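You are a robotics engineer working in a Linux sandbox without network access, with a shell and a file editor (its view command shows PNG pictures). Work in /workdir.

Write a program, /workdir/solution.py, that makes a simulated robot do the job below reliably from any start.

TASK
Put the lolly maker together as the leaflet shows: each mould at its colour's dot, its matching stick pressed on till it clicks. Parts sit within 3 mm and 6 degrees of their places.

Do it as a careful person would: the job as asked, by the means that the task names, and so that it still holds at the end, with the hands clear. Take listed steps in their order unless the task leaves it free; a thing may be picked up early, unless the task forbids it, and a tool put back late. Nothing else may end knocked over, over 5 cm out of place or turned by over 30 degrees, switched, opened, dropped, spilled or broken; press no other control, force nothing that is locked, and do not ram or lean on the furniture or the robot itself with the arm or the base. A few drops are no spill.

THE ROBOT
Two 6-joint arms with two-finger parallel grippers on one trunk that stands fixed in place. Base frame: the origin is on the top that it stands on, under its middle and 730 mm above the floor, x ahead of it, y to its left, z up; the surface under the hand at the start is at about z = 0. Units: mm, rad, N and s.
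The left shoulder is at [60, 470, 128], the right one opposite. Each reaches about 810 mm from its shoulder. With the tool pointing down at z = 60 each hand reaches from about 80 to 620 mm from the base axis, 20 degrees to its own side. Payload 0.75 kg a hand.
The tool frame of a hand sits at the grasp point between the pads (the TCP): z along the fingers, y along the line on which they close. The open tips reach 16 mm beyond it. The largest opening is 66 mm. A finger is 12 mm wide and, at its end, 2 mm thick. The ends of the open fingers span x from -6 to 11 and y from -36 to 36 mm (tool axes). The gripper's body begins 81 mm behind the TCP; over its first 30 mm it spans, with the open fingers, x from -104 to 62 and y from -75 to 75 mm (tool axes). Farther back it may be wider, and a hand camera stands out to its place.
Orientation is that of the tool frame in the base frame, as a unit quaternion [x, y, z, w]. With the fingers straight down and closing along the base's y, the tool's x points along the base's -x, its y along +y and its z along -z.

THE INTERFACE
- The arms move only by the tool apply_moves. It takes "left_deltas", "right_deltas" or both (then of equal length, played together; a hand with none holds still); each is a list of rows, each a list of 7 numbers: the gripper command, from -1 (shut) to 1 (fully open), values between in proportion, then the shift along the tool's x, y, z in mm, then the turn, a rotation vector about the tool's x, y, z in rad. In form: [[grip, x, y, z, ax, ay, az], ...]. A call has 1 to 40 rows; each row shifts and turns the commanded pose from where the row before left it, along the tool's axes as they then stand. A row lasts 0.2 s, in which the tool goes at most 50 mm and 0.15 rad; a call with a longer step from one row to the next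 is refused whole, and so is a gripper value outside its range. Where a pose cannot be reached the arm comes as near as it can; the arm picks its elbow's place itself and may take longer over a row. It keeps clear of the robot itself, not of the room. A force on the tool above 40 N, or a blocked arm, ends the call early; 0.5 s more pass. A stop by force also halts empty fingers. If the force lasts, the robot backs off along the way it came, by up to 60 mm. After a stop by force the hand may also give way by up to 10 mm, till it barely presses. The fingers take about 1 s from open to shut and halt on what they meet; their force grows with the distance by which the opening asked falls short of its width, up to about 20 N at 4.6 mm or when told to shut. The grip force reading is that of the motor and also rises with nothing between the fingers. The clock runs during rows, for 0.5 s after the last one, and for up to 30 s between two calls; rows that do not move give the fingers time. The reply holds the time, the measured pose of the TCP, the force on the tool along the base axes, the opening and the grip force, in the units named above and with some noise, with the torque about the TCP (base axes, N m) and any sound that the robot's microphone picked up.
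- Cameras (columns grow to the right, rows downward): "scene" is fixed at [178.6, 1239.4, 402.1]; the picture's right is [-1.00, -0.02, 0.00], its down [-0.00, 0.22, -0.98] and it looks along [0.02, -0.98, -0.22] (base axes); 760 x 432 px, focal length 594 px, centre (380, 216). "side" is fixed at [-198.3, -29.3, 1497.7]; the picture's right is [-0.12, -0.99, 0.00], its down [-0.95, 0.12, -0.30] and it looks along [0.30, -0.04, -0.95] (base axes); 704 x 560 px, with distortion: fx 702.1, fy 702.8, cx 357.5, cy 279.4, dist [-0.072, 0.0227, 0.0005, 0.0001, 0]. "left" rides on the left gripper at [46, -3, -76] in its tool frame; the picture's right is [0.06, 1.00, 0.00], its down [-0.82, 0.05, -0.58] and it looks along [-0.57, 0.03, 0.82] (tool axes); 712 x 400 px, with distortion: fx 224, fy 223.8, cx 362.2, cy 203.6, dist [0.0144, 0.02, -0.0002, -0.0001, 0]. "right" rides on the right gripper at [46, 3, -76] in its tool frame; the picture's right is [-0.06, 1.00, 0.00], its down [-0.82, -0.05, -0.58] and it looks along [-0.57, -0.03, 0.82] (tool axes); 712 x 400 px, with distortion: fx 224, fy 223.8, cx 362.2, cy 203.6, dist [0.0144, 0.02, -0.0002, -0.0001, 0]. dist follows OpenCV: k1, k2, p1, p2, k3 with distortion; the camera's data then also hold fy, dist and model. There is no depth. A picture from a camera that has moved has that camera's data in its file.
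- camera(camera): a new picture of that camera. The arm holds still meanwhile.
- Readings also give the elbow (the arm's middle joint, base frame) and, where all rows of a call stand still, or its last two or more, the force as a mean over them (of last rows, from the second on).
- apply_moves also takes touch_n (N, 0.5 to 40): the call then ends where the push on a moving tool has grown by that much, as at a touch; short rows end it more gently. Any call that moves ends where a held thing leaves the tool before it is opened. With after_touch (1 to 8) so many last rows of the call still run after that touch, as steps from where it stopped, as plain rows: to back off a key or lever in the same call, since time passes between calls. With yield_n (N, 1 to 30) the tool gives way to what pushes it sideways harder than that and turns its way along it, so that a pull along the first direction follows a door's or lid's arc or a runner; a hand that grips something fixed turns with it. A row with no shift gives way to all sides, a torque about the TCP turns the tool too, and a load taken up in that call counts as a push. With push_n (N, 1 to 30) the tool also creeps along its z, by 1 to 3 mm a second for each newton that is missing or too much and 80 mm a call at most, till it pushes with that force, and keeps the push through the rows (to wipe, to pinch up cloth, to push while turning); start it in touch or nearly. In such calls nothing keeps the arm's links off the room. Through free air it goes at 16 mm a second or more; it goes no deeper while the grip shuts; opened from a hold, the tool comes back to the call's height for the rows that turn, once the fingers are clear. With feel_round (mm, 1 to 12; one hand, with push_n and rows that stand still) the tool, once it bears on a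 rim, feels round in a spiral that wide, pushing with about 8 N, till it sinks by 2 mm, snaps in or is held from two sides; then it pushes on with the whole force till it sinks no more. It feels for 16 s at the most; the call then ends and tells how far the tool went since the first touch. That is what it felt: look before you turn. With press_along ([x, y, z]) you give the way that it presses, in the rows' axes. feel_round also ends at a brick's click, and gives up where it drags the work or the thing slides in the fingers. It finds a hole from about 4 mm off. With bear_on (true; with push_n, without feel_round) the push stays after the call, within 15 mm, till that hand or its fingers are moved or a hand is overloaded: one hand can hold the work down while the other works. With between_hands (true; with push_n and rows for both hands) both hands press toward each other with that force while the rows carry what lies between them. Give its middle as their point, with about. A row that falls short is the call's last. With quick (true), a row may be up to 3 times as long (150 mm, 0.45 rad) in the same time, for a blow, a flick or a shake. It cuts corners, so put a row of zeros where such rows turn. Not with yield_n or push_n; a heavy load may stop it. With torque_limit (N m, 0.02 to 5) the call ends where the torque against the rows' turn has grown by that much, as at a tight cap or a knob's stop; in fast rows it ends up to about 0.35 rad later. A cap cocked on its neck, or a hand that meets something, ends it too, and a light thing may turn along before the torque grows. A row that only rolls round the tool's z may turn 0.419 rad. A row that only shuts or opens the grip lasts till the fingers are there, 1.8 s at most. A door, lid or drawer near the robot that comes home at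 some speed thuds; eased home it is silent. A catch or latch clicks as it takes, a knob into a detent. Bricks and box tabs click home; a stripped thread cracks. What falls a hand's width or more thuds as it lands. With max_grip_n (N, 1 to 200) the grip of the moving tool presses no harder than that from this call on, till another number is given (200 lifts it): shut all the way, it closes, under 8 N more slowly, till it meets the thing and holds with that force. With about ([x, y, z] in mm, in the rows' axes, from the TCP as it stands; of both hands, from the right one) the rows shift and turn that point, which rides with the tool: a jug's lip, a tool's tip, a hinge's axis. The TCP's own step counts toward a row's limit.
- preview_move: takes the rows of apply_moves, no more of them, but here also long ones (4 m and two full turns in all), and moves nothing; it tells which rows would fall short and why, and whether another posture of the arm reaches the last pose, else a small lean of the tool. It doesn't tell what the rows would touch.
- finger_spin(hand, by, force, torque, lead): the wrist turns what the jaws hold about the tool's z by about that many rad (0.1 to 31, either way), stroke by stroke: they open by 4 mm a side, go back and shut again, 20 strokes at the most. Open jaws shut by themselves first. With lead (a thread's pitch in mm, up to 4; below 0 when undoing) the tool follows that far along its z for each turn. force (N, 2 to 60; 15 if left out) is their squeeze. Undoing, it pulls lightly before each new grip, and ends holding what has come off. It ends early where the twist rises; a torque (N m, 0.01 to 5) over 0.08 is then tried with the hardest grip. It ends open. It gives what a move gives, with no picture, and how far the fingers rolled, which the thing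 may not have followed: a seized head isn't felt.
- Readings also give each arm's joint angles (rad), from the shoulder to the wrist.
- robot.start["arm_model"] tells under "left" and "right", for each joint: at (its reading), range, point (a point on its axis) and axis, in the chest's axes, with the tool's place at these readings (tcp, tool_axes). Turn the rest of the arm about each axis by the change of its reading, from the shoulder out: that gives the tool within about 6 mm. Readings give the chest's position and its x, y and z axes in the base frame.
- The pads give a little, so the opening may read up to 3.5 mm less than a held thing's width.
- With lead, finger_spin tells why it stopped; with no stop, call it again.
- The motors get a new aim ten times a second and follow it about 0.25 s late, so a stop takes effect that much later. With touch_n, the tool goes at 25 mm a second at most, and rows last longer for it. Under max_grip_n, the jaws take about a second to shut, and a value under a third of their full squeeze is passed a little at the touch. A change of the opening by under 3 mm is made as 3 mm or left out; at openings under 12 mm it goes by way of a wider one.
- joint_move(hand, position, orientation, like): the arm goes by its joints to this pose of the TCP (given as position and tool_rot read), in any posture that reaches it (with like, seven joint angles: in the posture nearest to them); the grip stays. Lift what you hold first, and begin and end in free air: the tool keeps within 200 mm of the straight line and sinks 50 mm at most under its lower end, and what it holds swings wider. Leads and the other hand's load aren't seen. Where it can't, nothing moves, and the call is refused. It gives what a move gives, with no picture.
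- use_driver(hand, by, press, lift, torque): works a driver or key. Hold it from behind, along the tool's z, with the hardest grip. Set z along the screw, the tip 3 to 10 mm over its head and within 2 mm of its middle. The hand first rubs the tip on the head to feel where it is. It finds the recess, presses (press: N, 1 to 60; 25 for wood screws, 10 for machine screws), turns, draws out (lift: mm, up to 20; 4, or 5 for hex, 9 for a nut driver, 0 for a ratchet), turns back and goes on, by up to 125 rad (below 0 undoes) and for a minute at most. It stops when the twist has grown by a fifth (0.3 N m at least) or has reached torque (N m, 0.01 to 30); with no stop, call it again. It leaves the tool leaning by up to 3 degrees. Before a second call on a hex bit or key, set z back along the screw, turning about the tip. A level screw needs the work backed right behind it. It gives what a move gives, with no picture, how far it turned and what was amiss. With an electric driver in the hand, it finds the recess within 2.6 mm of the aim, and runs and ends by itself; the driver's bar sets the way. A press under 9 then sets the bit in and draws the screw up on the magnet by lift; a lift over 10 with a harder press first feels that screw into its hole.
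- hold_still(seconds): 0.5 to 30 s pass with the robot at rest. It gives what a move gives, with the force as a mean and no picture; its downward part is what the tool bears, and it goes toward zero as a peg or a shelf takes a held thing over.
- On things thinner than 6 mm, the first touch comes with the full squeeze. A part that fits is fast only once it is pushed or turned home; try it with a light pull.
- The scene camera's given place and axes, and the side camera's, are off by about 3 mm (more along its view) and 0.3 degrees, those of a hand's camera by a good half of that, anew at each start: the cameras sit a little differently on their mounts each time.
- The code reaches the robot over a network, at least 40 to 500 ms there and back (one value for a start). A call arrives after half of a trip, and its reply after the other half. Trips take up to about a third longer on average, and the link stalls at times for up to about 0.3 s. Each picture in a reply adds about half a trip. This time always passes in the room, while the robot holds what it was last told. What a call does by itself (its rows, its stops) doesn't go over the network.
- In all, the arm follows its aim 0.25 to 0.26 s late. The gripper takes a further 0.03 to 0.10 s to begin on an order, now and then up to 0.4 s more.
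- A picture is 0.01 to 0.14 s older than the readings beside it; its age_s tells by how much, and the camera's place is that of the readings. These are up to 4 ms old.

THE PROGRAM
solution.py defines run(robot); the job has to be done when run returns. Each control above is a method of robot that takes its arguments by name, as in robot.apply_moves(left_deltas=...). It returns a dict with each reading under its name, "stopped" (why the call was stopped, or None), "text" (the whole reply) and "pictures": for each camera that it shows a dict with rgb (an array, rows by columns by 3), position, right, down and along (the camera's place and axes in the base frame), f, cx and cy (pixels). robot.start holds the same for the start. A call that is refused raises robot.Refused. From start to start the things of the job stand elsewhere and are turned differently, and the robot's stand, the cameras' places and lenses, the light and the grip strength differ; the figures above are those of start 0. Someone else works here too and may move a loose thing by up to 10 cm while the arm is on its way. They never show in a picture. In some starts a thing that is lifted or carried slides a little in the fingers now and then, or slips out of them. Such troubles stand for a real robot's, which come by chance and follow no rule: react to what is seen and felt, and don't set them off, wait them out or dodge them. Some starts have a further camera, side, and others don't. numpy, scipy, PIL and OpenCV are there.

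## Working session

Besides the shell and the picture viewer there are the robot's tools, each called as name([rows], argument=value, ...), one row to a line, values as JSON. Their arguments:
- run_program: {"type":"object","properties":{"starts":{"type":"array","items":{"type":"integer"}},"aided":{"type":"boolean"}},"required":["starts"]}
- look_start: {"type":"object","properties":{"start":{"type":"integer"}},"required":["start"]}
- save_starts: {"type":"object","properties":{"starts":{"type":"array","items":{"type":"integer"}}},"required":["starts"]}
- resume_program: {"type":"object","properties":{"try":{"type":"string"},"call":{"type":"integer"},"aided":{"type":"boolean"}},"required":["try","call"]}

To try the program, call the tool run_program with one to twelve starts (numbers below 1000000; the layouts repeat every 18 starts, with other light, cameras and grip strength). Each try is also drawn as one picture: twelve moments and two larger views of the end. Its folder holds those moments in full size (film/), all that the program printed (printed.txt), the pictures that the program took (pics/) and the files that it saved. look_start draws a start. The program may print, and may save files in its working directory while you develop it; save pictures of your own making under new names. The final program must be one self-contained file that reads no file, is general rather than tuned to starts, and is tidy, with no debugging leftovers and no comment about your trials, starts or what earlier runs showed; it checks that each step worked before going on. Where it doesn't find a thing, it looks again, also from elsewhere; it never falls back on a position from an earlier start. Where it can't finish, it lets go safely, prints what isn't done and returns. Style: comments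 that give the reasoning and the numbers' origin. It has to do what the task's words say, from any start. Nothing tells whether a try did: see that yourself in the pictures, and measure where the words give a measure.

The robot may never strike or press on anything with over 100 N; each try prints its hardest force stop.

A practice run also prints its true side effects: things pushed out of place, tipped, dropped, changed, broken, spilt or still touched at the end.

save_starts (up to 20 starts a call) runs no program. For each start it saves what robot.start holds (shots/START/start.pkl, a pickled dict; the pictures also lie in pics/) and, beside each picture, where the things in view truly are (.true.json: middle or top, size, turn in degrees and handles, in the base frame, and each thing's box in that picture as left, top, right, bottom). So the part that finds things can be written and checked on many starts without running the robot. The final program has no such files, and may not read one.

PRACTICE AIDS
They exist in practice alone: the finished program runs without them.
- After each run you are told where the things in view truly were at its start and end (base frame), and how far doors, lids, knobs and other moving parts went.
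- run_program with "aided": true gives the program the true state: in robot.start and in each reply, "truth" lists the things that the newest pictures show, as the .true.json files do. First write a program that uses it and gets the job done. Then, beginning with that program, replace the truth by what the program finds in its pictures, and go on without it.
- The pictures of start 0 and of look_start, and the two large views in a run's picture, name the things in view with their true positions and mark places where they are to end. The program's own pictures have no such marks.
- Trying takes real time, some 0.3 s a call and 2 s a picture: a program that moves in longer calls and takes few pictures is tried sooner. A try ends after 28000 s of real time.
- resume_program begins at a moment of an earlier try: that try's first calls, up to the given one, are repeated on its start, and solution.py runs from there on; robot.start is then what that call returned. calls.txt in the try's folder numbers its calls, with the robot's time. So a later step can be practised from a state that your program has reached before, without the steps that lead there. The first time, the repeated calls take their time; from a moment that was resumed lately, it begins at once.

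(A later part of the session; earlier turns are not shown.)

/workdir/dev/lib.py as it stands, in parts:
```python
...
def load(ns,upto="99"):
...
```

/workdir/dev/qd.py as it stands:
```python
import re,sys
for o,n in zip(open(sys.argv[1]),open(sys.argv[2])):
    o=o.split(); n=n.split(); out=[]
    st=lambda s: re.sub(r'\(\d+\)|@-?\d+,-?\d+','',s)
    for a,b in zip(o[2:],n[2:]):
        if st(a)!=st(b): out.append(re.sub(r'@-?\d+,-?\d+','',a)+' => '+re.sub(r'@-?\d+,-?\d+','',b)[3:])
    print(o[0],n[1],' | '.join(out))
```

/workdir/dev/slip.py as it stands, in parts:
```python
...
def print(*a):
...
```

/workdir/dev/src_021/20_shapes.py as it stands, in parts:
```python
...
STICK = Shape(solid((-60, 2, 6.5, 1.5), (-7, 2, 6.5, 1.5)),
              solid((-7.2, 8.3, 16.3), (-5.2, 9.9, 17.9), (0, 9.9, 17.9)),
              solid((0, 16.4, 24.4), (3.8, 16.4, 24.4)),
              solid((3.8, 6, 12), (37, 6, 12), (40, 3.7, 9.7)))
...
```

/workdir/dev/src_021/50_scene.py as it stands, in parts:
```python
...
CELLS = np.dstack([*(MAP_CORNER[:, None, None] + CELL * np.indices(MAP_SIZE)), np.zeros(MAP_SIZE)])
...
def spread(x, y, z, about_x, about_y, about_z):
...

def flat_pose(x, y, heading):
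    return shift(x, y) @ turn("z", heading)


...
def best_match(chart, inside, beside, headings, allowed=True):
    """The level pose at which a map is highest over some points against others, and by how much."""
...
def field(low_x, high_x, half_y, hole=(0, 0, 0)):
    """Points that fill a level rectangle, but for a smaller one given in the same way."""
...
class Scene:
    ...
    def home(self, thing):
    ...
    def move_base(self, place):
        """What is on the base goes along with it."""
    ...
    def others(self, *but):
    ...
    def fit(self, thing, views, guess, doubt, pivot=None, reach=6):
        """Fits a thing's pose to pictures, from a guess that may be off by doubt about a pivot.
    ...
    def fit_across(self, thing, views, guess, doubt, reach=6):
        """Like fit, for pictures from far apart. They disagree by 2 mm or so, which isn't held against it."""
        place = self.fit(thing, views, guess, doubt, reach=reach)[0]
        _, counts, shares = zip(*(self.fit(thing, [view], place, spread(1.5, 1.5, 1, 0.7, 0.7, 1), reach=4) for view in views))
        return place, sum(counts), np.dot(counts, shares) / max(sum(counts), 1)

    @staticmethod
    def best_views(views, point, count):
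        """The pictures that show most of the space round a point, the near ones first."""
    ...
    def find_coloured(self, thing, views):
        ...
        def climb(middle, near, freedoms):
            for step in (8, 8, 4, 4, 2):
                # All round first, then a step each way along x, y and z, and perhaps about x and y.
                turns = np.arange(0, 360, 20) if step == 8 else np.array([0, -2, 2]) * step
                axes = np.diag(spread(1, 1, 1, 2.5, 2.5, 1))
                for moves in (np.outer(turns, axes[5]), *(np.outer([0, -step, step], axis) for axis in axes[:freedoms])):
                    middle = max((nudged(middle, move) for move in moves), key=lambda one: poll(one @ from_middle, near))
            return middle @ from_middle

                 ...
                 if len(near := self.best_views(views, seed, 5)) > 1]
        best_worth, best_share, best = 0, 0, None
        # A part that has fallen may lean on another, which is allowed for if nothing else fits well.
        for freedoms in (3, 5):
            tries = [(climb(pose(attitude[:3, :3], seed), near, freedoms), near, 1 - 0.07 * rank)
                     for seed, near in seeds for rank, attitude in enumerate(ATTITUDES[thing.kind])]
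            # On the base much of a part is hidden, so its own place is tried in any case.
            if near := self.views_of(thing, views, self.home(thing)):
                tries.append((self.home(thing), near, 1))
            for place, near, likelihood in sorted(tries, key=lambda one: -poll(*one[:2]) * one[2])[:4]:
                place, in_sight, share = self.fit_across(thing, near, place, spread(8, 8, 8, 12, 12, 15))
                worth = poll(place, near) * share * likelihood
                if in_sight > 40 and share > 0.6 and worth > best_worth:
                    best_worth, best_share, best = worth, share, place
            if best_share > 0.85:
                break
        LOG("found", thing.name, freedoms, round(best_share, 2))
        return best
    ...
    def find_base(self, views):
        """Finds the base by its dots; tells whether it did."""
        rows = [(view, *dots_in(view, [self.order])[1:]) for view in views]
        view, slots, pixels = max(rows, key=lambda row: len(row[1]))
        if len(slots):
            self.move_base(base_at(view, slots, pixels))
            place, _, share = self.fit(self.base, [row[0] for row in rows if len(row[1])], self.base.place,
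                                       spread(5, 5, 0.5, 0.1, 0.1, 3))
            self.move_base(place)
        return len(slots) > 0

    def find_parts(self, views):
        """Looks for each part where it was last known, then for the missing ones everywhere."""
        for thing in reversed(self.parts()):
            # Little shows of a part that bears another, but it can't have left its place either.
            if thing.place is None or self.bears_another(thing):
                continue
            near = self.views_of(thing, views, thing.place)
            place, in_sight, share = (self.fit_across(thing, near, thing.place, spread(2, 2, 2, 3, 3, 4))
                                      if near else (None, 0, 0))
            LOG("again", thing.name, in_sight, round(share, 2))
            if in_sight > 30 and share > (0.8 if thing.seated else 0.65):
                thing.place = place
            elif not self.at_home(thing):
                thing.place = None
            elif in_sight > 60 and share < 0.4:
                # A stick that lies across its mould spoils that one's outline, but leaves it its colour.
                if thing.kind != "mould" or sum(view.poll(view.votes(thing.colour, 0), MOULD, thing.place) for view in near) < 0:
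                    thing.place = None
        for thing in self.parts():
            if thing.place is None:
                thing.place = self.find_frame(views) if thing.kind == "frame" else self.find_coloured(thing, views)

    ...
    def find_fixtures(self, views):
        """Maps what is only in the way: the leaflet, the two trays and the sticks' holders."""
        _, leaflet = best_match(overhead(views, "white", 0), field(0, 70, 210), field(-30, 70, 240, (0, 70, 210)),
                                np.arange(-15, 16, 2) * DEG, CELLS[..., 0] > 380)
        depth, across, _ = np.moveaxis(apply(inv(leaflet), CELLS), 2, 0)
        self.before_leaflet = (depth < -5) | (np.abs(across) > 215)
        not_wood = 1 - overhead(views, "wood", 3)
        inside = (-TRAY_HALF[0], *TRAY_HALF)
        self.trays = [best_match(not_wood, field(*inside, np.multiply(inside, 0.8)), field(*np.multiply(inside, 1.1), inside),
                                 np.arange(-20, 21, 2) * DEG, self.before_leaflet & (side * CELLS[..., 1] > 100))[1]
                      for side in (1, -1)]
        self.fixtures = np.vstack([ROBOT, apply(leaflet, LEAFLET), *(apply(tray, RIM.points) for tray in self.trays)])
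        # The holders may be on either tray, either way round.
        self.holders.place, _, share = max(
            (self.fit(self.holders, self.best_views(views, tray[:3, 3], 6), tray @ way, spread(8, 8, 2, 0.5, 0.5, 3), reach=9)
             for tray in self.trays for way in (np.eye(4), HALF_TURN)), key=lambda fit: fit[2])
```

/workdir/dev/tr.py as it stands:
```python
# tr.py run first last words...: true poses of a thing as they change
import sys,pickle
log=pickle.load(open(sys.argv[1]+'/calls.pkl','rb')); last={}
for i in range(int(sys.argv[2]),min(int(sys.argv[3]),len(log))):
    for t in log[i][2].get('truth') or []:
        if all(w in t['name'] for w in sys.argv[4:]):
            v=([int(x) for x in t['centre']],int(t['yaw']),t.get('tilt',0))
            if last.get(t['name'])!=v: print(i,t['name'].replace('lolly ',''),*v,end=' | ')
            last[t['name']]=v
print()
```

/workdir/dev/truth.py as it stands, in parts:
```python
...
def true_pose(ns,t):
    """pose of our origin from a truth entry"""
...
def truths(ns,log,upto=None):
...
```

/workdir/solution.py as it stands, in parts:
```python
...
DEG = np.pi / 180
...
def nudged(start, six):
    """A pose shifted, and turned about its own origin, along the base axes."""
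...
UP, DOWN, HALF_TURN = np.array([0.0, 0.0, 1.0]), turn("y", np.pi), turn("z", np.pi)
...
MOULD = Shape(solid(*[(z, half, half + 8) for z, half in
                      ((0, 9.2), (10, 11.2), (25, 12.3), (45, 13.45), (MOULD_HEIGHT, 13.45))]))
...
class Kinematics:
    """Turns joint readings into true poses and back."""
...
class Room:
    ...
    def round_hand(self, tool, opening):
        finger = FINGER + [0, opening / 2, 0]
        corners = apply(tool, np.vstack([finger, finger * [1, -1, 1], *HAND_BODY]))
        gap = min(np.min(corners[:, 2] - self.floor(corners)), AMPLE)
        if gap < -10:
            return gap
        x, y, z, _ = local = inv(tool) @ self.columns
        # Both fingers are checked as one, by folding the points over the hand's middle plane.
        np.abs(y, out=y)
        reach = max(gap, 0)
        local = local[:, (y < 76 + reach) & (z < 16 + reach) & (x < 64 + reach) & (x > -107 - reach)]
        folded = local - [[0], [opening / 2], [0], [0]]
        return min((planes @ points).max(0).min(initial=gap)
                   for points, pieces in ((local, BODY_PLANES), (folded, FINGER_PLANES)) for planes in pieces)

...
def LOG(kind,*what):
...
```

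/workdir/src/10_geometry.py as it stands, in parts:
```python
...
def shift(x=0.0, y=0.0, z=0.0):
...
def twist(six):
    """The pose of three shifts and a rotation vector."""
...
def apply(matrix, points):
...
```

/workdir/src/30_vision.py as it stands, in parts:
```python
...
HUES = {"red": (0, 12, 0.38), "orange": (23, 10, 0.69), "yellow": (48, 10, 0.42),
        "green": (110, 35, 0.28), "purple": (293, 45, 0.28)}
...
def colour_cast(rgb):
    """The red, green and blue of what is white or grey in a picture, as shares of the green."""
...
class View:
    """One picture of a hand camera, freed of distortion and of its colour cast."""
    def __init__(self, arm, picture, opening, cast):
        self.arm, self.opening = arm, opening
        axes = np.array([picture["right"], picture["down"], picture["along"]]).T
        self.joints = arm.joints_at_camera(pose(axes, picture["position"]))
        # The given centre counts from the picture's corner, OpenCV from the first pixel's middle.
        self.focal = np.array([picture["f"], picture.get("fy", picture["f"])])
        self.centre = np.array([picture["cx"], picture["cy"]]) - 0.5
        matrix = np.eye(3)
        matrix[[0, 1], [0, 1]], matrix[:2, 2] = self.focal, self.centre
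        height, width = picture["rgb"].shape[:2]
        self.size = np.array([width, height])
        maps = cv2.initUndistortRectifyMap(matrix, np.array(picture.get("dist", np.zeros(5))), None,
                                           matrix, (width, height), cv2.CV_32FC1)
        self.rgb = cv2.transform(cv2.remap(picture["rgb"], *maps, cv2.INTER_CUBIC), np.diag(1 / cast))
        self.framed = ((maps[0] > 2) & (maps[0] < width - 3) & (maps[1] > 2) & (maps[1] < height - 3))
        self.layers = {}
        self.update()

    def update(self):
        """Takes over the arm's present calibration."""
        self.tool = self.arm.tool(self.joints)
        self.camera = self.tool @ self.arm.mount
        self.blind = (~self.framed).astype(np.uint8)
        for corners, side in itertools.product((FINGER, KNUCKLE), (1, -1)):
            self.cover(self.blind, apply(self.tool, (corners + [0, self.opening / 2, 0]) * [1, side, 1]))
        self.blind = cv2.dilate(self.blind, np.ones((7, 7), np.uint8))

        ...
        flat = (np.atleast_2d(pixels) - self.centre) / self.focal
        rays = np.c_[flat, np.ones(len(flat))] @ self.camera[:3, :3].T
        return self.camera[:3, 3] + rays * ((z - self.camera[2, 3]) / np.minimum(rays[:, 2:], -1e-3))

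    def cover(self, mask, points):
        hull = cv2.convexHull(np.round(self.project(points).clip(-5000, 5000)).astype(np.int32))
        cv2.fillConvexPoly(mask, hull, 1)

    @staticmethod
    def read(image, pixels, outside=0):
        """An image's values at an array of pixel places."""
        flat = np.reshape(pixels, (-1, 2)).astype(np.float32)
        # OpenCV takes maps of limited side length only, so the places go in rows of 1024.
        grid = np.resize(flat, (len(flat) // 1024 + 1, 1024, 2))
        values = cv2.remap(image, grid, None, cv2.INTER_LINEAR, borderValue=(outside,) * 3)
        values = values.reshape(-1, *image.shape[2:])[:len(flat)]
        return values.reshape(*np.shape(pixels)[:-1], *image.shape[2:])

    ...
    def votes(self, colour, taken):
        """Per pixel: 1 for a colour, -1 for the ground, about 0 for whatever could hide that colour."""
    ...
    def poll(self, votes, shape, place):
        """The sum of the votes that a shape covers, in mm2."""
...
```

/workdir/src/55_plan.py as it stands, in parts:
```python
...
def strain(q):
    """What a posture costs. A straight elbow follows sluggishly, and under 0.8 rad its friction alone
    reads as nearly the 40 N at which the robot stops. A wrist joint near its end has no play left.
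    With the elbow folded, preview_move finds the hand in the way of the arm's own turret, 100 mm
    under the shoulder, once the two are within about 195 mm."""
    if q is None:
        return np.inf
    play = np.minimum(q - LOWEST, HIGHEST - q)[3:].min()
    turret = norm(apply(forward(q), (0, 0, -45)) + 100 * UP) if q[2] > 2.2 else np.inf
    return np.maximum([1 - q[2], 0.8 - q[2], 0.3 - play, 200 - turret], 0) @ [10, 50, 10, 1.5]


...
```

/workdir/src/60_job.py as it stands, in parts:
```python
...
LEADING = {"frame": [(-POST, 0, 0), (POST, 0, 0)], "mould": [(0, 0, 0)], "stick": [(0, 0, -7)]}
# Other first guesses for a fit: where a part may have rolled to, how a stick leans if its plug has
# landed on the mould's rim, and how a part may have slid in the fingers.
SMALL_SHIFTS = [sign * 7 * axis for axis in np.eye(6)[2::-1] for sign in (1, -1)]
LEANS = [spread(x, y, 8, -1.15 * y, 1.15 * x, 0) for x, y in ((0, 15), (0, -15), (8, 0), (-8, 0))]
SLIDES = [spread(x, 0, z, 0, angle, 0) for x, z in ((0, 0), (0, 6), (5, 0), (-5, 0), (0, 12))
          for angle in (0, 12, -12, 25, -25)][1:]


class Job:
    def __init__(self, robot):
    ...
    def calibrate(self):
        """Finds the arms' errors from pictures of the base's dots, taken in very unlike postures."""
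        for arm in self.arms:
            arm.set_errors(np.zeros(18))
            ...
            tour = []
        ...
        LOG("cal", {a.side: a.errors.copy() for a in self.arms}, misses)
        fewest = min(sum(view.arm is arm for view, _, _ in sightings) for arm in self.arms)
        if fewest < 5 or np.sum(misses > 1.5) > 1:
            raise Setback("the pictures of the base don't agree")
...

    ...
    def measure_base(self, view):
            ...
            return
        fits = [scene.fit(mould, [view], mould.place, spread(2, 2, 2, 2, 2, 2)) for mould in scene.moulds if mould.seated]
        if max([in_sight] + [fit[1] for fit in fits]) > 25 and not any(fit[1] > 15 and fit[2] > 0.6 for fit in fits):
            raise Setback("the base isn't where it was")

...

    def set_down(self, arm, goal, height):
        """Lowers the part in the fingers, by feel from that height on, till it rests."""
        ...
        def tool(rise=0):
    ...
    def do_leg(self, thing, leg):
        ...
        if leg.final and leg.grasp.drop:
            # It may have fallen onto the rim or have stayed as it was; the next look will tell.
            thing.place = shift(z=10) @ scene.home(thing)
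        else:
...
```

```bash
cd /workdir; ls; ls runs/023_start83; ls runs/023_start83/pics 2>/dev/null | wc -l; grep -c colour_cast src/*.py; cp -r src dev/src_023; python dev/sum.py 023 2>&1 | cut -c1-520
```

```text
build.sh
dev
pics
runs
shots
solution.py
src
start0
v
calls.pkl
calls.txt
film.png
notes.pkl
printed.txt
solution.py
0
src/10_geometry.py:0
src/20_shapes.py:0
src/25_kin.py:0
src/30_vision.py:1
src/40_arm.py:1
src/45_room.py:0
src/50_scene.py:0
src/55_plan.py:0
src/60_job.py:0
023_start69 826  f:Lx0@>Rx0 rm:Lx0 om:Ly15 ym:Ry30 gm:Lx0@>Ry0 pm:Lx0@>Ry0 rs:Ry75@>Ry63>Rx0 os:Ry63>Rx0 ys:Ry70>Rx0 gs:Rby105@>Ry70>Rx0 ps:Rby120@>Ry77>Rx0 i i i i i 
   => snaps 5 worst 1.4/2   The lolly maker is put together.
023_start82 891  f:Lx15 rm:Lx0 om:Lx30@>Ry0 ym:Ly15 gm:Ly30 pm:Lx0@>Ry0 rs:Rby135@>Ly70>Lx0 os:Ry63>Rx0 ys:Rby75@>Ry63>Rx0 gs:Ry90 !!599 the arm is in its own way!! gs:Rby90@>Ry70>Rx0 ps:Rby105@>Ry77>Rx0 i i i i i 
   => snaps 5 worst 2.2/1   The lolly maker is put together.
023_start83 974  cal19[1.  1.  1.7] f:Lx0@>Rx0 rm:Lx0 om:Lx15@>Ry0<4.6,3.3> ym:Ly30 gm:Lx0@>Ry0(retry330)(retry338) pm:Lx0@>Ry0(retry404) rs:Ry105@>Ly70>Rx0 !!498 the fingers didn't close on the red stick as meant!! missing['red stick'] rs:Rx0 os:Rby105@>Ry63>Rx0 ys:Ry63>Rx0 gs:Ry77>Rx0 ps:Rby90@>Ry77>Rx0 i i i i i 
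   => snaps 5 worst 2.2/2   The lolly maker is put together.
023_start84 834  f:Lx0@>Rx0 rm:Lx0 om:Ly15 ym:Ly30 gm:Lx0@>Ry0 pm:Ry45 rs:Rby120@>Ly70>Rx0 os:Rby90@>Ry63>Rx0 ys:Rby105@>Ry63>Rx0 gs:Rby105@>Ry70>Rx0 ps:Ry77>Rx0 i i i i i 
   => snaps 5 worst 2.2/3   The lolly maker is put together.
023_start85 868  f:Lx0@>Rx0 rm:Ly15 om:Ly30 ym:Ly45 gm:Lx0@>Ry0 pm:Lx0@>Ry0 rs:Rby90@>Ly70>Rx0 os:Rby90@>Ry63>Rx0 ys:Ry70>Rx0 gs:Rby105@>Ry77>Rx0 ps:Rby90@>Ry77>Rx0 i i i i i 
   => snaps 5 worst 1.8/2   The lolly maker is put together.
023_start86 847  f:Lx0@>Rx0 rm:Ly15 om:Ly30 ym:Ly30 gm:Lx0@>Ry0 pm:Ry45 rs:Rby105@ !!370 stopped in row 12 (right hand): the held thing left the tool; the commanded!! rs:Rby135@>Ly77>Rx0 os:Ry63>Rx0 ys:Rby135@>Ry63>Rx0 gs:Ry70>Rx0 ps:Rby90@>Ry77>Rx0 i i i i i 
   => snaps 5 worst 2.2/3   The lolly maker is put together.
023_start87 826  f:Lx0@>Rx0 rm:Lx0 om:Ly15 ym:Ry30 gm:Lx0@>Ry0 pm:Lx0@>Ry0 rs:Ry75@>Ry63>Rx0 os:Ry63>Rx0 ys:Ry70>Rx0 gs:Rby105@>Ry70>Rx0 ps:Rby120@>Ry77>Rx0 i i i i i 
   => snaps 5 worst 1.4/1   The lolly maker is put together.
023_start88 855  cal18[0.7 0.8 1.1] f:Lx0@>Rx0 rm:Lx0 om:Ly15 ym:Ly30 gm:Lx0@>Ry0 pm:Lx0@>Ry0 rs:Rby105@>Ly70>Rx0 os:Rby90@>Ry63>Rx0 ys:Rby120@>Ry63>Rx0 gs:Rby90@>Ry77>Rx0 ps:Rby120@>Ry77>Rx0 i i i i i 
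   => snaps 5 worst 1.4/3   The lolly maker is put together.
023_start89 819  f:Lx0@>Rx0 rm:Lx0 om:Ly15 ym:Ry30 gm:Lx0@>Ry0 pm:Lx0@>Ry0 rs:Ry90@>Ly70>Rx0 os:Rby120@>Ry63>Rx0 ys:Ry105@>Ry63>Rx0 gs:Rby120@>Ry77>Rx0 ps:Ry77>Rx0<1.9,4.6> i i i i i<2.2,4.2> 
   => snaps 5 worst 1.7/3   The lolly maker is put together.
023_start91 812  f:Lx0@>Rx0 rm:Ly15 om:Ly30 ym:Ly30 gm:Lx0@>Ry0 pm:Lx0@>Ry0 rs:Rby120@>Ly70>Rx15 os:Ry63>Rx0 ys:Ry105@>Ry63>Rx0 gs:Ry77>Rx0 ps:Rby105@>Ry77>Rx0 i i i i i 
   => snaps 5 worst 1.8/2   The lolly maker is put together.
023_start92 830  cal18[0.3 0.4 1.2] f:Lx0@>Rx0 rm:Lx0 om:Ly15 ym:Ly30 gm:Lx0@>Ry0 pm:Lx0@>Ry0 rs:Rx0 os:Ry70>Rx0 ys:Rby105@>Ry63>Rx0 gs:Ry70>Rx0 ps:Ry63 !!661 stopped in row 8 (right hand): the held thing left the tool; the commanded !! ps:Ry63>Rx0 i i i i i 
   => snaps 5 worst 2.7/1 ['green stick 2.7/0']  The lolly maker is put together.
023_start93 714  f:Lx0 rm:Lx0 om:Ly0 ym:Ly0 gm:Ly15 pm:Ly30 rs:Rby135@>Ly77>Lx0 os:Rby135@>Ly70>Lx0 ys:Rby120@>Ry63>Rx0 gs:Ry77>Rx0 ps:Ry77>Rx0 i i i i i 
   => snaps 5 worst 1.4/2   The lolly maker is put together.
```

```bash
cd /workdir && cat > dev/s18.py <<'E'
import pickle,glob,sys,numpy as np
from collections import Counter
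sys.path.insert(0,'dev'); import lib,truth; lib.load(globals(),'55')
E={'frame':[],'mould':[],'stick':[],'rel':[],'mrel':[]}
for d in sorted(glob.glob('runs/018_*')+glob.glob('runs/02*')):
    try:
        if 'put together' not in open(d+'/printed.txt').read(): continue
        log=pickle.load(open(d+'/calls.pkl','rb'))
    except Exception: continue
    T=truth.truths(globals(),log)
    if 'base' not in T: continue
    b=T['base']
    if b[0,3]!=280 or b[1,3]%50 or abs(b[0,0])>1e-6: continue
    E['frame'].append(T['frame'][:2,3]-b[:2,3])
    for j,c in enumerate(HUES):
        h=b[:2,3]+[0,-44*(j-2)]; m=apply(T[c+' mould'],(0,0,41))[:2]; s=apply(T[c+' stick'],(0,0,-10))[:2]
        E['mould'].append(m-h); E['stick'].append(s-h); E['rel'].append(s-m); E['mrel'].append(m-h-E['frame'][-1])
for k,v in E.items():
    v=np.round(v).astype(int); print(k,len(v),'mean',v.mean(0).round(2),'std',v.std(0).round(2),'x',sorted(Counter(v[:,0].tolist()).items()),'y',sorted(Counter(v[:,1].tolist()).items()))
E
python dev/s18.py; python dev/ins.py runs/023_start83 470 500 2>&1 | tail -3; ls shots/0; head -c 1500 shots/0/pics/*left*.true.json
```

```text
frame 34 mean [0.06 0.18] std [0.42 0.38] x [(-1, 2), (0, 28), (1, 4)] y [(0, 28), (1, 6)]
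mould 170 mean [-0.11  0.34] std [0.71 0.55] x [(-1, 51), (0, 89), (1, 28), (2, 2)] y [(-1, 6), (0, 101), (1, 62), (2, 1)]
stick 170 mean [-0.05  0.34] std [0.88 0.55] x [(-2, 9), (-1, 41), (0, 73), (1, 44), (2, 3)] y [(-1, 6), (0, 101), (1, 62), (2, 1)]
rel 170 mean [0.06 0.  ] std [0.72 0.15] x [(-1, 39), (0, 82), (1, 49)] y [(-1, 2), (0, 166), (1, 2)]
mrel 170 mean [-0.17  0.16] std [0.67 0.56] x [(-1, 55), (0, 89), (1, 26)] y [(-1, 15), (0, 112), (1, 43)]
    s=kw['camera']; f=files[s].pop(0)
                      ~~~~~~~~~~~~^^^
IndexError: pop from empty list
pics
start.pkl
{"time_s": 0.0, "things": [{"name": "lolly maker base", "centre": [280.0, -100.0, 32.0], "size": [274.0, 100.0, 64.0], "yaw": -90.0, "tilt": 0, "foot_top_z": [0.0, 64.0], "box": [-153, -84, 179, 21]}, {"name": "lolly frame", "centre": [408.0, 254.0, 21.0], "size": [266.0, 59.0, 32.0], "yaw": -89.0, "tilt": 0, "foot_top_z": [5.0, 37.0], "box": [282, 98, 511, 157]}, {"name": "red lolly mould", "centre": [318.0, 241.0, 46.0], "size": [27.0, 43.0, 82.0], "yaw": -90.0, "tilt": 0, "foot_top_z": [5.0, 87.0], "box": [385, -10, 438, 69]}, {"name": "orange lolly mould", "centre": [224.0, 384.0, 46.0], "size": [27.0, 43.0, 82.0], "yaw": -171.0, "tilt": 0, "foot_top_z": [5.0, 87.0]}, {"name": "yellow lolly mould", "centre": [243.0, 122.0, 46.0], "size": [27.0, 43.0, 82.0], "yaw": 89.0, "tilt": 0, "foot_top_z": [5.0, 87.0]}, {"name": "green lolly mould", "centre": [302.0, 307.0, 46.0], "size": [27.0, 43.0, 82.0], "yaw": -89.0, "tilt": 0, "foot_top_z": [5.0, 87.0], "box": [452, -24, 546, 50]}, {"name": "purple lolly mould", "centre": [215.0, 261.0, 46.0], "size": [27.0, 43.0, 82.0], "yaw": 34.0, "tilt": 0, "foot_top_z": [5.0, 87.0]}, {"name": "red lolly stick", "centre": [203.0, -434.0, 25.0], "size": [33.0,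 49.0, 100.0], "yaw": 104.0, "tilt": 108, "foot_top_z": [-6.0, 57.0]}, {"name": "orange lolly stick", "centre": [247.0, -600.0, 20.0], "size": [33.0, 49.0, 100.0], "yaw": -134.0, "tilt": 108, "foot_top_z": [-11.0, 52.0]}, {"name": "yellow lolly stick", "centre": [403.0, -400.0, 25.0], "
```

```bash
cd /workdir && python - <<'E'
import sys; sys.path.insert(0,'dev'); from sub import sub
sub('dev/runlib.py',("s=kw['camera']; f=files[s].pop(0)","s=kw['camera']\n            if not files[s]: continue\n            f=files[s].pop(0)"))
E
python dev/ins.py runs/023_start83 478 500 m 2>&1 | cut -c1-150;  python dev/ins.py runs/023_start83 540 640 2>&1 | grep -v "again\|settle" | cut -c1-150 | head -24; python dev/ins.py runs/023_start83 318 346 2>&1 | cut -c1-150; python dev/tr.py runs/023_start83 470 560 red | head -20
```

```text
478   l rows1 [272.3  -6.1 145.1] F[ 1. -2.  7.] o22.9 g33.7  
479   l rows2 [272.3  -6.7 144.9] F[-0. -1. 10.] o22.9 g32.5  
480   l rows1 [273.3  -6.2 144.9] F[-2. -2.  7.] o22.7 g33.1  
481   l rows3 [273.9  -6.4 145.5] F[ 1. -2.  1.] o35.7 g0.1  
482   l rows10 [273.9  64.3 166. ] F[  9. -11.  -5.] o35.7 g0.1  
483 LEG red stick Rx0 4.2 True
483   l rows31 [295.3 484.  259.4] F[ 2. -2. -8.] o35.7 g0.2  
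484   r rows20 [278.4 -15.1 205.3] F[-10. -22. -10.] o24.1 g0.1  
485 fit red stick n43 sh0.98 moved 7.4/2.8 z113.7 -3.4,3.8,-7.3 ax4.6 ro2.6
486   r rows8 [274.2 -11.2 163. ] F[12. 22.  4.] o24.1 g0.1  
487 settle 0 [[-0.0, 0.2, -0.6]]
487 fit red stick n44 sh0.95 moved 2.0/4.2 z115.6 -3.1,3.5,-5.4 ax1.8 ro2.8
488   r rows3 [273.5  -8.  158.2] F[ -9. -21.  -8.] o24.1 g0.0  
489   r rows2 [274.1  -8.4 151.3] F[ 0. -1.  4.] o24.1 g0.1  
490   r rows2 [273.   -8.6 144. ] F[2. 4. 6.] o24.1 g0.0  
491   r rows2 [273.8  -9.5 139.9] F[2. 4. 6.] o24.1 g0.0  
492   r rows1 [274.   -8.9 134.7] F[2. 9. 8.] o24.1 g0.0  
493   r rows1 [274.1  -8.9 136.2] F[ -8. -20.  -7.] o24.1 g0.0  
494   r rows1 [273.7  -8.6 137.7] F[ -9. -20.  -6.] o24.1 g0.0  
495 settle 2 [[-0.5, 0.3, 0.0]]
495   r rows3 [273.8  -8.5 137.7] F[ -8. -18.  -6.] o0.0 g25.3  
496   r rows3 [273.8  -8.5 137.7] F[ -8. -18.  -7.] o23.9 g0.1  
497   r rows12 [274.7 -13.4 206.3] F[-11. -22. -12.] o23.9 g0.0  
498 setback the fingers didn't close on the red stick as meant
498   r rows5 [196.4 -88.3 226.4] F[ 7. 18.  4.] o65.7 g0.1  
500   r rows4 [244.4 -90.9 226.8] F[ 2.  1. -6.] o65.7 g0.1  
547 found red stick 5 0
547 missing ['red stick']
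618 found red stick 5 0.89
618 missing []
618 LEG red stick Rx0 4.6 True
620 fit red stick n34 sh0.94 moved 3.7/1.2 z106.4 -10.0,1.1,-3.6 ax32.3 ro27.1
622 fit red stick n52 sh0.90 moved 2.1/1.2 z107.4 -9.3,-0.6,-2.6 ax31.7 ro26.6
629 fit red stick n43 sh0.95 moved 0.6/1.5 z107.9 -9.3,-0.4,-2.1 ax31.2 ro25.3
629 fit base n23 sh0.91 moved 1.0/0.4 z0.2 -5.3,2.0,0.2 ax0.0 ro0.6
629 fit red mould n17 sh0.76 moved 0.9/1.3 z18.2 -6.8,2.6,2.2 ax0.5 ro1.6
629 fit orange mould n61 sh0.85 moved 2.3/0.8 z14.0 -5.8,1.8,-2.0 ax0.8 ro0.7
629 fit yellow mould n74 sh0.89 moved 2.1/1.9 z14.5 -4.8,1.5,-1.5 ax0.9 ro0.6
629 fit green mould n81 sh0.93 moved 2.0/1.4 z14.9 -4.5,1.6,-1.1 ax0.6 ro0.7
629 fit purple mould n55 sh0.85 moved 1.5/0.4 z15.2 -4.4,1.4,-0.8 ax0.3 ro1.4
632 fit red stick n39 sh0.82 moved 0.2/0.4 z110.0 -4.9,2.9,-1.0 ax0.3 ro0.7
632 fit base n125 sh1.00 moved 0.6/0.4 z0.3 -4.4,1.5,0.3 ax0.1 ro0.6
320 settle 2 [[0.4, 0.3, -1.0]]
322 fit green mould n81 sh0.77 moved 2.0/1.9 z78.3 -5.4,3.0,-0.9 ax6.5 ro0.7
324 fit green mould n87 sh0.80 moved 1.9/4.4 z119.5 -3.4,2.9,0.4 ax2.2 ro0.9
324 fit base n17 sh1.00 moved 3.1/0.4 z0.2 -3.3,1.1,0.2 ax0.1 ro0.3
324 fit red mould n27 sh0.96 moved 2.1/0.6 z16.6 -5.1,-1.4,0.6 ax1.3 ro1.4
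324 fit orange mould n15 sh0.87 moved 0.6/0.4 z15.7 -5.2,1.5,-0.3 ax0.7 ro0.9
324 fit yellow mould n1 sh0.00 moved 0.0/0.0 z16.4 -4.6,-0.6,0.4 ax1.0 ro1.3
326 settle 0 [[0.2, 0.2, 0.1]]
326 fit green mould n85 sh0.86 moved 0.2/0.5 z75.2 -3.3,3.0,1.2 ax2.4 ro0.5
326 fit base n22 sh0.95 moved 3.4/0.4 z0.2 -3.2,1.5,0.2 ax0.1 ro0.3
326 fit red mould n30 sh0.93 moved 1.9/1.2 z16.3 -4.3,-0.7,0.3 ax1.1 ro1.2
326 fit orange mould n33 sh0.91 moved 1.0/0.5 z15.4 -4.9,2.4,-0.6 ax0.7 ro1.0
326 fit yellow mould n1 sh0.00 moved 0.0/0.0 z16.4 -4.6,-0.6,0.4 ax1.0 ro1.3
328 settle 0 [[0.6, -0.6, -0.9]]
330 short 49.4 [ 5.3  8.7 18.3]
330 retry 
332 settle 0 [[-0.3, 0.9, 0.4]]
332 fit green mould n88 sh0.85 moved 0.9/2.2 z75.5 -3.0,3.9,1.4 ax2.9 ro0.6
332 fit base n24 sh0.96 moved 3.4/0.5 z0.2 -3.5,1.4,0.2 ax0.1 ro0.2
332 fit red mould n30 sh0.83 moved 1.9/0.8 z16.4 -4.6,-0.8,0.4 ax1.0 ro1.4
332 fit orange mould n33 sh0.88 moved 0.5/0.4 z15.7 -5.2,2.2,-0.3 ax0.7 ro0.9
332 fit yellow mould n1 sh0.00 moved 0.0/0.0 z16.4 -4.6,-0.6,0.4 ax1.0 ro1.3
335 settle 1 [[-0.4, -1.2, -0.3]]
338 short 48.1 [ 3.2  8.1 22.5]
338 retry 
340 settle 0 [[-0.8, 1.1, -1.4]]
340 fit green mould n99 sh0.95 moved 3.1/9.6 z74.9 -3.2,2.9,0.4 ax0.6 ro0.2
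340 fit base n22 sh0.91 moved 3.0/0.5 z0.2 -3.0,1.1,0.2 ax0.1 ro0.1
340 fit red mould n29 sh1.00 moved 1.9/1.1 z16.3 -4.4,-0.6,0.3 ax1.3 ro1.6
340 fit orange mould n28 sh0.96 moved 0.7/0.4 z15.6 -5.0,2.1,-0.4 ax0.6 ro1.0
340 fit yellow mould n2 sh0.00 moved 0.0/0.0 z16.4 -4.6,-0.6,0.4 ax1.0 ro1.3
342 settle 0 [[-0.2, -0.9, -0.4]]
470 red mould [280, -13, 57] 90 0 | 470 red stick [281, -11, 154] 93 2 | 471 red stick [280, -11, 148] 93 1 | 472 red stick [280, -12, 146] 93 2 | 473 red stick [281, -12, 142] 93 2 | 474 red stick [281, -11, 134] 93 2 | 475 red stick [282, -11, 128] 93 2 | 476 red stick [280, -12, 123] 93 2 | 477 red stick [281, -12, 116] 93 1 | 478 red stick [280, -12, 112] 93 2 | 479 red mould [280, -14, 57] 90 0 | 479 red stick [280, -13, 111] 93 2 | 480 red stick [281, -13, 111] 93 2 | 481 red stick [280, -13, 111] 93 2 | 492 red mould [280, -13, 57] 90 1 | 492 red stick [280, -12, 106] 94 2 | 493 red mould [280, -14, 57] 90 0 | 493 red stick [273, -14, 105] 93 14 | 494 red stick [270, -14, 104] 93 20 | 495 red mould [280, -12, 57] 90 3 | 495 red stick [269, -7, 102] 93 23 | 496 red mould [280, -13, 57] 90 0 | 496 red stick [267, -11, 101] 93 26 | 
```

```bash
cd /workdir && cat > dev/s19.py <<'E'
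import pickle,glob,sys,numpy as np
sys.path.insert(0,'dev'); import lib,truth; lib.load(globals(),'55')
R=[]
for d in sorted(glob.glob('runs/02*')):
    log=pickle.load(open(d+'/calls.pkl','rb')); notes=pickle.load(open(d+'/notes.pkl','rb'))
    legs=[n for n in notes if n[0] in('leg','survey')]
    def tz(name,i):
        for n,kw,r in log[i::-1]:
            for t in r.get('truth') or []:
                k,p=truth.true_pose(globals(),t)
                if k==name: return p[2,3]-98,t.get('tilt',0)
    for a,b in zip(legs,legs[1:]):
        if a[0]=='leg'==b[0] and a[1][0]==b[1][0] and 'stick' in a[1][0] and a[1][3] and a[1][1][1]=='y' and int(a[1][1][2:])>40:
            name=a[1][0]; fits=[n for n in notes if n[0]=='fit' and n[1][0]==name and n[2]>b[2]][:3]
            side='left' if b[1][1][0]=='L' else 'right'
            g=next(i for i in range(b[2],len(log)) if log[i][2].get(side+'_grasp_force',0)>5)
            R.append((*tz(name,b[2]-1),fits[0][1][2][2,3]-98,fits[1][1][2][2,3]-98,*tz(name,g-1),d[5:],name))
A=np.array([r[:6] for r in R]); np.set_printoptions(precision=1,suppress=True,linewidth=150)
print(len(A),'hist of true height',np.histogram(A[:,0],np.arange(0,30,2))[0])
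for lo,hi in((0,8),(8,13),(13,17),(17,20),(20,40)):
    m=(A[:,0]>=lo)&(A[:,0]<hi)
    if m.any(): print(lo,hi,m.sum(),'tilt',np.percentile(A[m,1],[50,100]),'err1',np.percentile(A[m,2]-A[m,0],[0,50,100]),'err2',np.percentile(A[m,3]-A[m,0],[0,50,100]),'pushed',np.percentile(A[m,4]-A[m,0],[0,50]),'tilt before grip',np.percentile(A[m,5],[50,90,100]))
for r in R:
    if r[5]-r[1]>4: print(np.array(r[:6]),r[6:])
E
python dev/s19.py
```

```text
217 hist of true height [15 12 15  1  2  4  0  3  8 40 52 37 21  7]
0 8 43 tilt [2. 5.] err1 [1.  2.8 6.3] err2 [-0.9  0.8  4.5] pushed [0. 0.] tilt before grip [2. 4. 5.]
8 13 6 tilt [ 2. 34.] err1 [-2.1  1.2  3.7] err2 [-0.8  0.3  1.3] pushed [0. 0.] tilt before grip [ 2.  19.5 34. ]
13 17 6 tilt [ 1.5 17. ] err1 [-2.8 -1.   2.2] err2 [-0.9 -0.1  1.3] pushed [0. 0.] tilt before grip [ 1.5  9.5 17. ]
17 20 45 tilt [ 1. 18.] err1 [-3.3 -0.7  0.9] err2 [-2.1  0.3  1.4] pushed [-1.2  0. ] tilt before grip [ 1.   7.6 18. ]
20 40 117 tilt [ 1. 29.] err1 [-11.9  -1.5   0.6] err2 [-11.   -0.3   1.3] pushed [-7.6  0. ] tilt before grip [ 1.  2. 34.]
[22.7 29.  10.8 11.8 20.3 34. ] ('020_start41', 'orange stick')
[19.   1.  17.4 19.1 17.8 10. ] ('022_start62', 'purple stick')
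[23.   2.  15.7 17.6 15.4 20. ] ('023_start83', 'red stick')
```

```bash
cd /workdir && python - <<'E'
import pickle,glob,numpy as np
R=[]
for d in sorted(glob.glob('runs/01[5-9]_*')+glob.glob('runs/02*')):
    try: notes=pickle.load(open(d+'/notes.pkl','rb'))
    except Exception: continue
    for n in notes:
        if n[0]=='misses': R.append((float(n[1][1][-2]),float(n[1][1][-1]),n[1][0],d[5:]))
R.sort(reverse=True); print(len(R),R[:8]); print(sorted(r[2] for r in R)[:8])
E
```

```text
76 [(1.1, 1.4, 18, '018_start34'), (1.1, 1.2, 19, '017_start11'), (1.0, 1.7, 19, '023_start83'), (1.0, 1.0, 19, '021_start49'), (0.9, 1.0, 19, '022_start49'), (0.9, 1.0, 18, '016_start11'), (0.9, 0.9, 20, '021_start54'), (0.8, 1.1, 18, '023_start88')]
[17, 17, 17, 17, 17, 18, 18, 18]
```

```bash
cd /workdir && python - <<'E'
import sys; sys.path.insert(0,'dev'); from sub import sub
sub('src/60_job.py',('''# Other first guesses for a fit: where a part may have rolled to, how a stick leans if its plug has
# landed on the mould's rim, and how a part may have slid in the fingers.
SMALL_SHIFTS = [sign * 7 * axis for axis in np.eye(6)[2::-1] for sign in (1, -1)]
LEANS = [spread(x, y, 8, -1.15 * y, 1.15 * x, 0) for x, y in ((0, 15), (0, -15), (8, 0), (-8, 0))]
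SLIDES = [spread(x, 0, z, 0, angle, 0) for x, z in ((0, 0), (0, 6), (5, 0), (-5, 0), (0, 12))
          for angle in (0, 12, -12, 25, -25)][1:]
''',''),
('np.sum(misses > 1.5) > 1:','np.sum(misses > 2.5) > 1:'),
('''        fewest = min(''','''        # Pictures agree to about a pixel, and a pixel is about a millimetre.
        fewest = min('''),
('''            # It may have fallen onto the rim or have stayed as it was; the next look will tell.
            thing.place = shift(z=10) @ scene.home(thing)''','''            # It has fallen onto the rim, 4 mm up, or sticks about 21 mm up; the next look will tell.
            thing.place = shift(z=14) @ scene.home(thing)'''))
sub('src/50_scene.py',('''def flat_pose(x, y, heading):''','''# Other first guesses for a fit: where a part may have rolled to, how a stick leans if its plug has
# landed on the mould's rim, and how a part may have slid in the fingers.
SMALL_SHIFTS = [sign * 7 * axis for axis in np.eye(6)[2::-1] for sign in (1, -1)]
LEANS = [spread(x, y, 8, -1.15 * y, 1.15 * x, 0) for x, y in ((0, 15), (0, -15), (8, 0), (-8, 0))]
SLIDES = [spread(x, 0, z, 0, angle, 0) for x, z in ((0, 0), (0, 6), (5, 0), (-5, 0), (0, 12))
          for angle in (0, 12, -12, 25, -25)][1:]


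def flat_pose(x, y, heading):'''),
('''                tries.append((self.home(thing), near, 1))
''','''                leans = [np.zeros(6)] + LEANS * (thing.kind == "stick")
                tries += [(self.home(thing) @ twist(lean), near, 1) for lean in leans]
'''))
sub('src/55_plan.py',('within about 195 mm','within 195 to 205 mm'),('200 - turret','210 - turret'))
E
python - <<'E'
import sys; sys.path.insert(0,'/workdir/dev'); import os; os.chdir('/workdir'); import lib; lib.load(globals(),'55')
print(STICK.middle)
E
(python dev/q1.py 0 1 2 3 4 5 6 7 8 > /tmp/q_a.txt & python dev/q1.py 9 10 11 12 13 14 15 16 17 > /tmp/q_b.txt; wait); cat /tmp/q_a.txt /tmp/q_b.txt | grep -v frame.: > /tmp/n2.txt; ls /tmp/n.txt && python dev/qd.py /tmp/n.txt /tmp/n2.txt; grep -c '!!' /tmp/n2.txt; cp /tmp/n2.txt dev/plans_024.txt
```

```text
[-0.    0.   -1.02]
/tmp/n.txt
0 60s 
1 63s rs:Rby135(29)>Ly77(13)>Rx15(6) => Rby105(38)>Ly70(13)>Rx15(6)
2 63s 
3 50s 
4 70s 
5 58s gs:Rby135(28)>Ry70(13)>Rx0(3) => Rby135(34)>Ry77(14)>Rx0(3)
6 51s gs:Rby105(29)>Ry70(13)>Rx0(3) => Rby120(30)>Ry70(13)>Rx0(3)
7 55s 
8 59s 
9 57s rs:Rby120(27)>Ry63(14)>Rx0(3) => Rby135(27)>Ry63(14)>Rx0(3)
10 53s 
11 70s om:Ly30(9) => Lx30(15)>Ry0(5)
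12 63s 
13 73s os:Ry63(27)>Rx0(3) => Rby135(29)>Ry63(14)>Rx0(3) | gs:Rby105(27)>Ry70(13)>Rx0(3) => Rby135(27)>Ry70(13)>Rx0(3)
14 54s 
15 48s 
16 60s 
17 45s 
0
```

```bash
cd /workdir && python - <<'E'
import sys; sys.path.insert(0,'dev'); from sub import sub
sub('src/55_plan.py',('within 195 to 205 mm','within about 200 mm'),('210 - turret','200 - turret'))
E
cat > final.sh <<'E'
#!/bin/bash
cd /workdir; cat src/*.py | grep -v '^\s*LOG(' > solution.py
python3 - <<'P'
import re,ast
s=open('/workdir/solution.py').read()
s=re.sub(r'\n\n+(# -{90,}\n# [A-Z])',r'\n\n\n\1',s)
open('/workdir/solution.py','w').write(s.rstrip()+'\n'); ast.parse(s)
P
E
chmod +x final.sh; ./final.sh; wc solution.py; grep -n "LOG\|pickle\|open(" solution.py; awk 'length>120{print FILENAME":"FNR": "length}' solution.py
python - <<'E'
import ast,re,collections
s=open('/workdir/solution.py').read(); t=ast.parse(s)
words=collections.Counter(re.findall(r'[A-Za-z_]\w*',re.sub(r'#.*|"""[\s\S]*?"""','',s)))
names=set()
for n in ast.walk(t):
    if isinstance(n,(ast.FunctionDef,ast.ClassDef)): names.add(n.name)
    if isinstance(n,ast.Name) and isinstance(n.ctx,ast.Store): names.add(n.id)
    if isinstance(n,ast.Attribute) and isinstance(n.ctx,ast.Store): names.add(n.attr)
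print('once',[n for n in names if words[n]<2])
for f in ast.walk(t):
    if isinstance(f,ast.FunctionDef):
        st={n.id for n in ast.walk(f) if isinstance(n,ast.Name) and isinstance(n.ctx,ast.Store)}|{a.arg for a in f.args.args}
        ld={n.id for n in ast.walk(f) if isinstance(n,ast.Name) and isinstance(n.ctx,ast.Load)}
        if st-ld-{'_'}: print(f.name,st-ld-{'_'})
at_s={n.attr for n in ast.walk(t) if isinstance(n,ast.Attribute) and isinstance(n.ctx,ast.Store)}; at_l={n.attr for n in ast.walk(t) if isinstance(n,ast.Attribute) and isinstance(n.ctx,ast.Load)}
print('attrs never read',at_s-at_l)
E
grep -n "update()" solution.py
```

```text
 1678 11300 89950 solution.py
solution.py:924: 127
solution.py:966: 121
solution.py:967: 121
solution.py:1037: 129
solution.py:1058: 126
solution.py:1064: 126
solution.py:1453: 122
once []
find_base {'share'}
find_fixtures {'share'}
set_down {'self'}
attrs never read set()
295:        self.update()
```

```bash
cd /workdir && python - <<'E'
import sys; sys.path.insert(0,'dev'); from sub import sub
sub('src/30_vision.py',('''        self.framed = ((maps[0] > 2) & (maps[0] < width - 3) & (maps[1] > 2) & (maps[1] < height - 3))
        self.layers = {}
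        self.update()

    def update(self):
        """Takes over the arm's present calibration."""
        self.tool = self.arm.tool(self.joints)
        self.camera = self.tool @ self.arm.mount
        self.blind = (~self.framed).astype(np.uint8)
''','''        self.tool = arm.tool(self.joints)
        self.camera = self.tool @ arm.mount
        # Nothing is seen beyond the picture's border or behind the fingers.
        framed = (maps[0] > 2) & (maps[0] < width - 3) & (maps[1] > 2) & (maps[1] < height - 3)
        self.blind = (~framed).astype(np.uint8)
'''),('self.arm, self.opening = arm, opening','self.arm, self.layers = arm, {}'),('[0, self.opening / 2, 0]','[0, opening / 2, 0]'))
sub('src/50_scene.py',('''        _, counts, shares = zip(*(self.fit(thing, [view], place, spread(1.5, 1.5, 1, 0.7, 0.7, 1), reach=4) for view in views))
''','''        _, counts, shares = zip(*(self.fit(thing, [view], place, spread(1.5, 1.5, 1, 0.7, 0.7, 1), reach=4)
                                  for view in views))
'''),
('''                for moves in (np.outer(turns, axes[5]), *(np.outer([0, -step, step], axis) for axis in axes[:freedoms])):
                    middle = max((nudged(middle, move) for move in moves), key=lambda one: poll(one @ from_middle, near))
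''','''                for sizes, axis in [(turns, axes[5])] + [((0, -step, step), axis) for axis in axes[:freedoms]]:
                    middle = max((nudged(middle, size * axis) for size in sizes),
                                 key=lambda one: poll(one @ from_middle, near))
'''),
('''            place, _, share = self.fit(self.base, [row[0] for row in rows if len(row[1])], self.base.place,
                                       spread(5, 5, 0.5, 0.1, 0.1, 3))
            self.move_base(place)
''','''            showing = [row[0] for row in rows if len(row[1])]
            self.move_base(self.fit(self.base, showing, self.base.place, spread(5, 5, 0.5, 0.1, 0.1, 3))[0])
'''),
('''                if thing.kind != "mould" or sum(view.poll(view.votes(thing.colour, 0), MOULD, thing.place) for view in near) < 0:
''','''                polls = (view.poll(view.votes(thing.colour, 0), MOULD, thing.place) for view in near)
                if thing.kind != "mould" or sum(polls) < 0:
'''),
('''        self.trays = [best_match(not_wood, field(*inside, np.multiply(inside, 0.8)), field(*np.multiply(inside, 1.1), inside),
                                 np.arange(-20, 21, 2) * DEG, self.before_leaflet & (side * CELLS[..., 1] > 100))[1]
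                      for side in (1, -1)]
''','''        border, beside = field(*inside, np.multiply(inside, 0.8)), field(*np.multiply(inside, 1.1), inside)
        self.trays = [best_match(not_wood, border, beside, np.arange(-20, 21, 2) * DEG,
                                 self.before_leaflet & (side * CELLS[..., 1] > 100))[1] for side in (1, -1)]
'''),
('''        self.holders.place, _, share = max(
            (self.fit(self.holders, self.best_views(views, tray[:3, 3], 6), tray @ way, spread(8, 8, 2, 0.5, 0.5, 3), reach=9)
             for tray in self.trays for way in (np.eye(4), HALF_TURN)), key=lambda fit: fit[2])
''','''        doubt = spread(8, 8, 2, 0.5, 0.5, 3)
        fits = [self.fit(self.holders, self.best_views(views, tray[:3, 3], 6), tray @ way, doubt, reach=9)
                for tray in self.trays for way in (np.eye(4), HALF_TURN)]
        self.holders.place = max(fits, key=lambda fit: fit[2])[0]
'''))
sub('src/60_job.py',('''    def set_down(self, arm, goal, height):''','''    @staticmethod
    def set_down(arm, goal, height):'''),
('''        fits = [scene.fit(mould, [view], mould.place, spread(2, 2, 2, 2, 2, 2)) for mould in scene.moulds if mould.seated]
''','''        fits = [scene.fit(mould, [view], mould.place, spread(2, 2, 2, 2, 2, 2))
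                for mould in scene.moulds if mould.seated]
'''))
E
./final.sh; wc solution.py; awk 'length>120{print FILENAME":"FNR": "length}' solution.py; grep -n "\.framed\|view\.opening" solution.py; ls src; grep -c "^class\|^def" solution.py; sed -n 1,22p solution.py; python - <<'E'
import sys,pickle; sys.path.insert(0,'/workdir'); sys.dont_write_bytecode=True
import solution as S, numpy as np
st=pickle.load(open('/workdir/shots/0/start.pkl','rb'))
vs=[]
for s in('left','right'):
    a=S.Kinematics(st,s); p=st['pictures'][s]; vs.append(S.View(a,p,66,S.colour_cast(p['rgb'])))
sc=S.Scene(); sc.find_fixtures(vs); print(sc.find_base(vs)); sc.find_parts(vs); print([t.name for t in sc.others()])
E
```

```text
 1679 11313 89993 solution.py
10_geometry.py
20_shapes.py
25_kin.py
30_vision.py
40_arm.py
45_room.py
50_scene.py
55_plan.py
60_job.py
43
"""Puts the lolly maker together: the frame on the base, each mould at its dot, each stick pressed on.

The hands truly lie millimetres and degrees from where they are read, so both arms are first
calibrated on the base's dots. The parts are then found with the hand cameras and brought to their
places one by one. Each is measured again before it is gripped, in the fingers, and once let go.
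Whatever doesn't go as meant leads to an empty hand and a new look at the whole table.
"""

import itertools
from collections import namedtuple
from contextlib import suppress

import cv2
import numpy as np
from scipy.optimize import least_squares
from scipy.spatial import ConvexHull, cKDTree
from scipy.spatial.transform import Rotation


# ------------------------------------------------------------------------------------------------
# Geometry. A pose is a 4 x 4 matrix; lengths are in mm, angles in rad.
# ------------------------------------------------------------------------------------------------
FalseTraceback (most recent call last):
  File "<stdin>", line 7, in <module>
  File "/workdir/solution.py", line 1039, in find_parts
    thing.place = self.find_frame(views) if thing.kind == "frame" else self.find_coloured(thing, views)
                  ~~~~~~~~~~~~~~~^^^^^^^
  File "/workdir/solution.py", line 996, in find_frame
    guesses = [self.home(self.frame)]
               ~~~~~~~~~^^^^^^^^^^^^
  File "/workdir/solution.py", line 832, in home
    return self.base.place @ shift(z=POST_SHOULDER)
           ~~~~~~~~~~~~~~~~^~~~~~~~~~~~~~~~~~~~~~~~
ValueError: matmul: Input operand 0 does not have enough dimensions (has 0, gufunc core with signature (n?,k),(k,m?)->(n?,m?) requires 1)
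```

```bash
cd /workdir && python - <<'E'
import sys,pickle; sys.path.insert(0,'/workdir'); sys.dont_write_bytecode=True
import solution as S, numpy as np
st=pickle.load(open('/workdir/shots/0/start.pkl','rb'))
vs=[]
for s in('left','right','left'):
    a=S.Kinematics(st,s); p=st['pictures'][s]; vs.append(S.View(a,p,66,S.colour_cast(p['rgb'])))
sc=S.Scene(); sc.find_fixtures(vs); sc.base.place=S.flat_pose(280,-100,-np.pi/2); sc.find_parts(vs); sc.find_parts(vs); print([t.name for t in sc.others()])
E
```

```text
['base', 'holders', 'frame', 'red mould', 'green mould']
```

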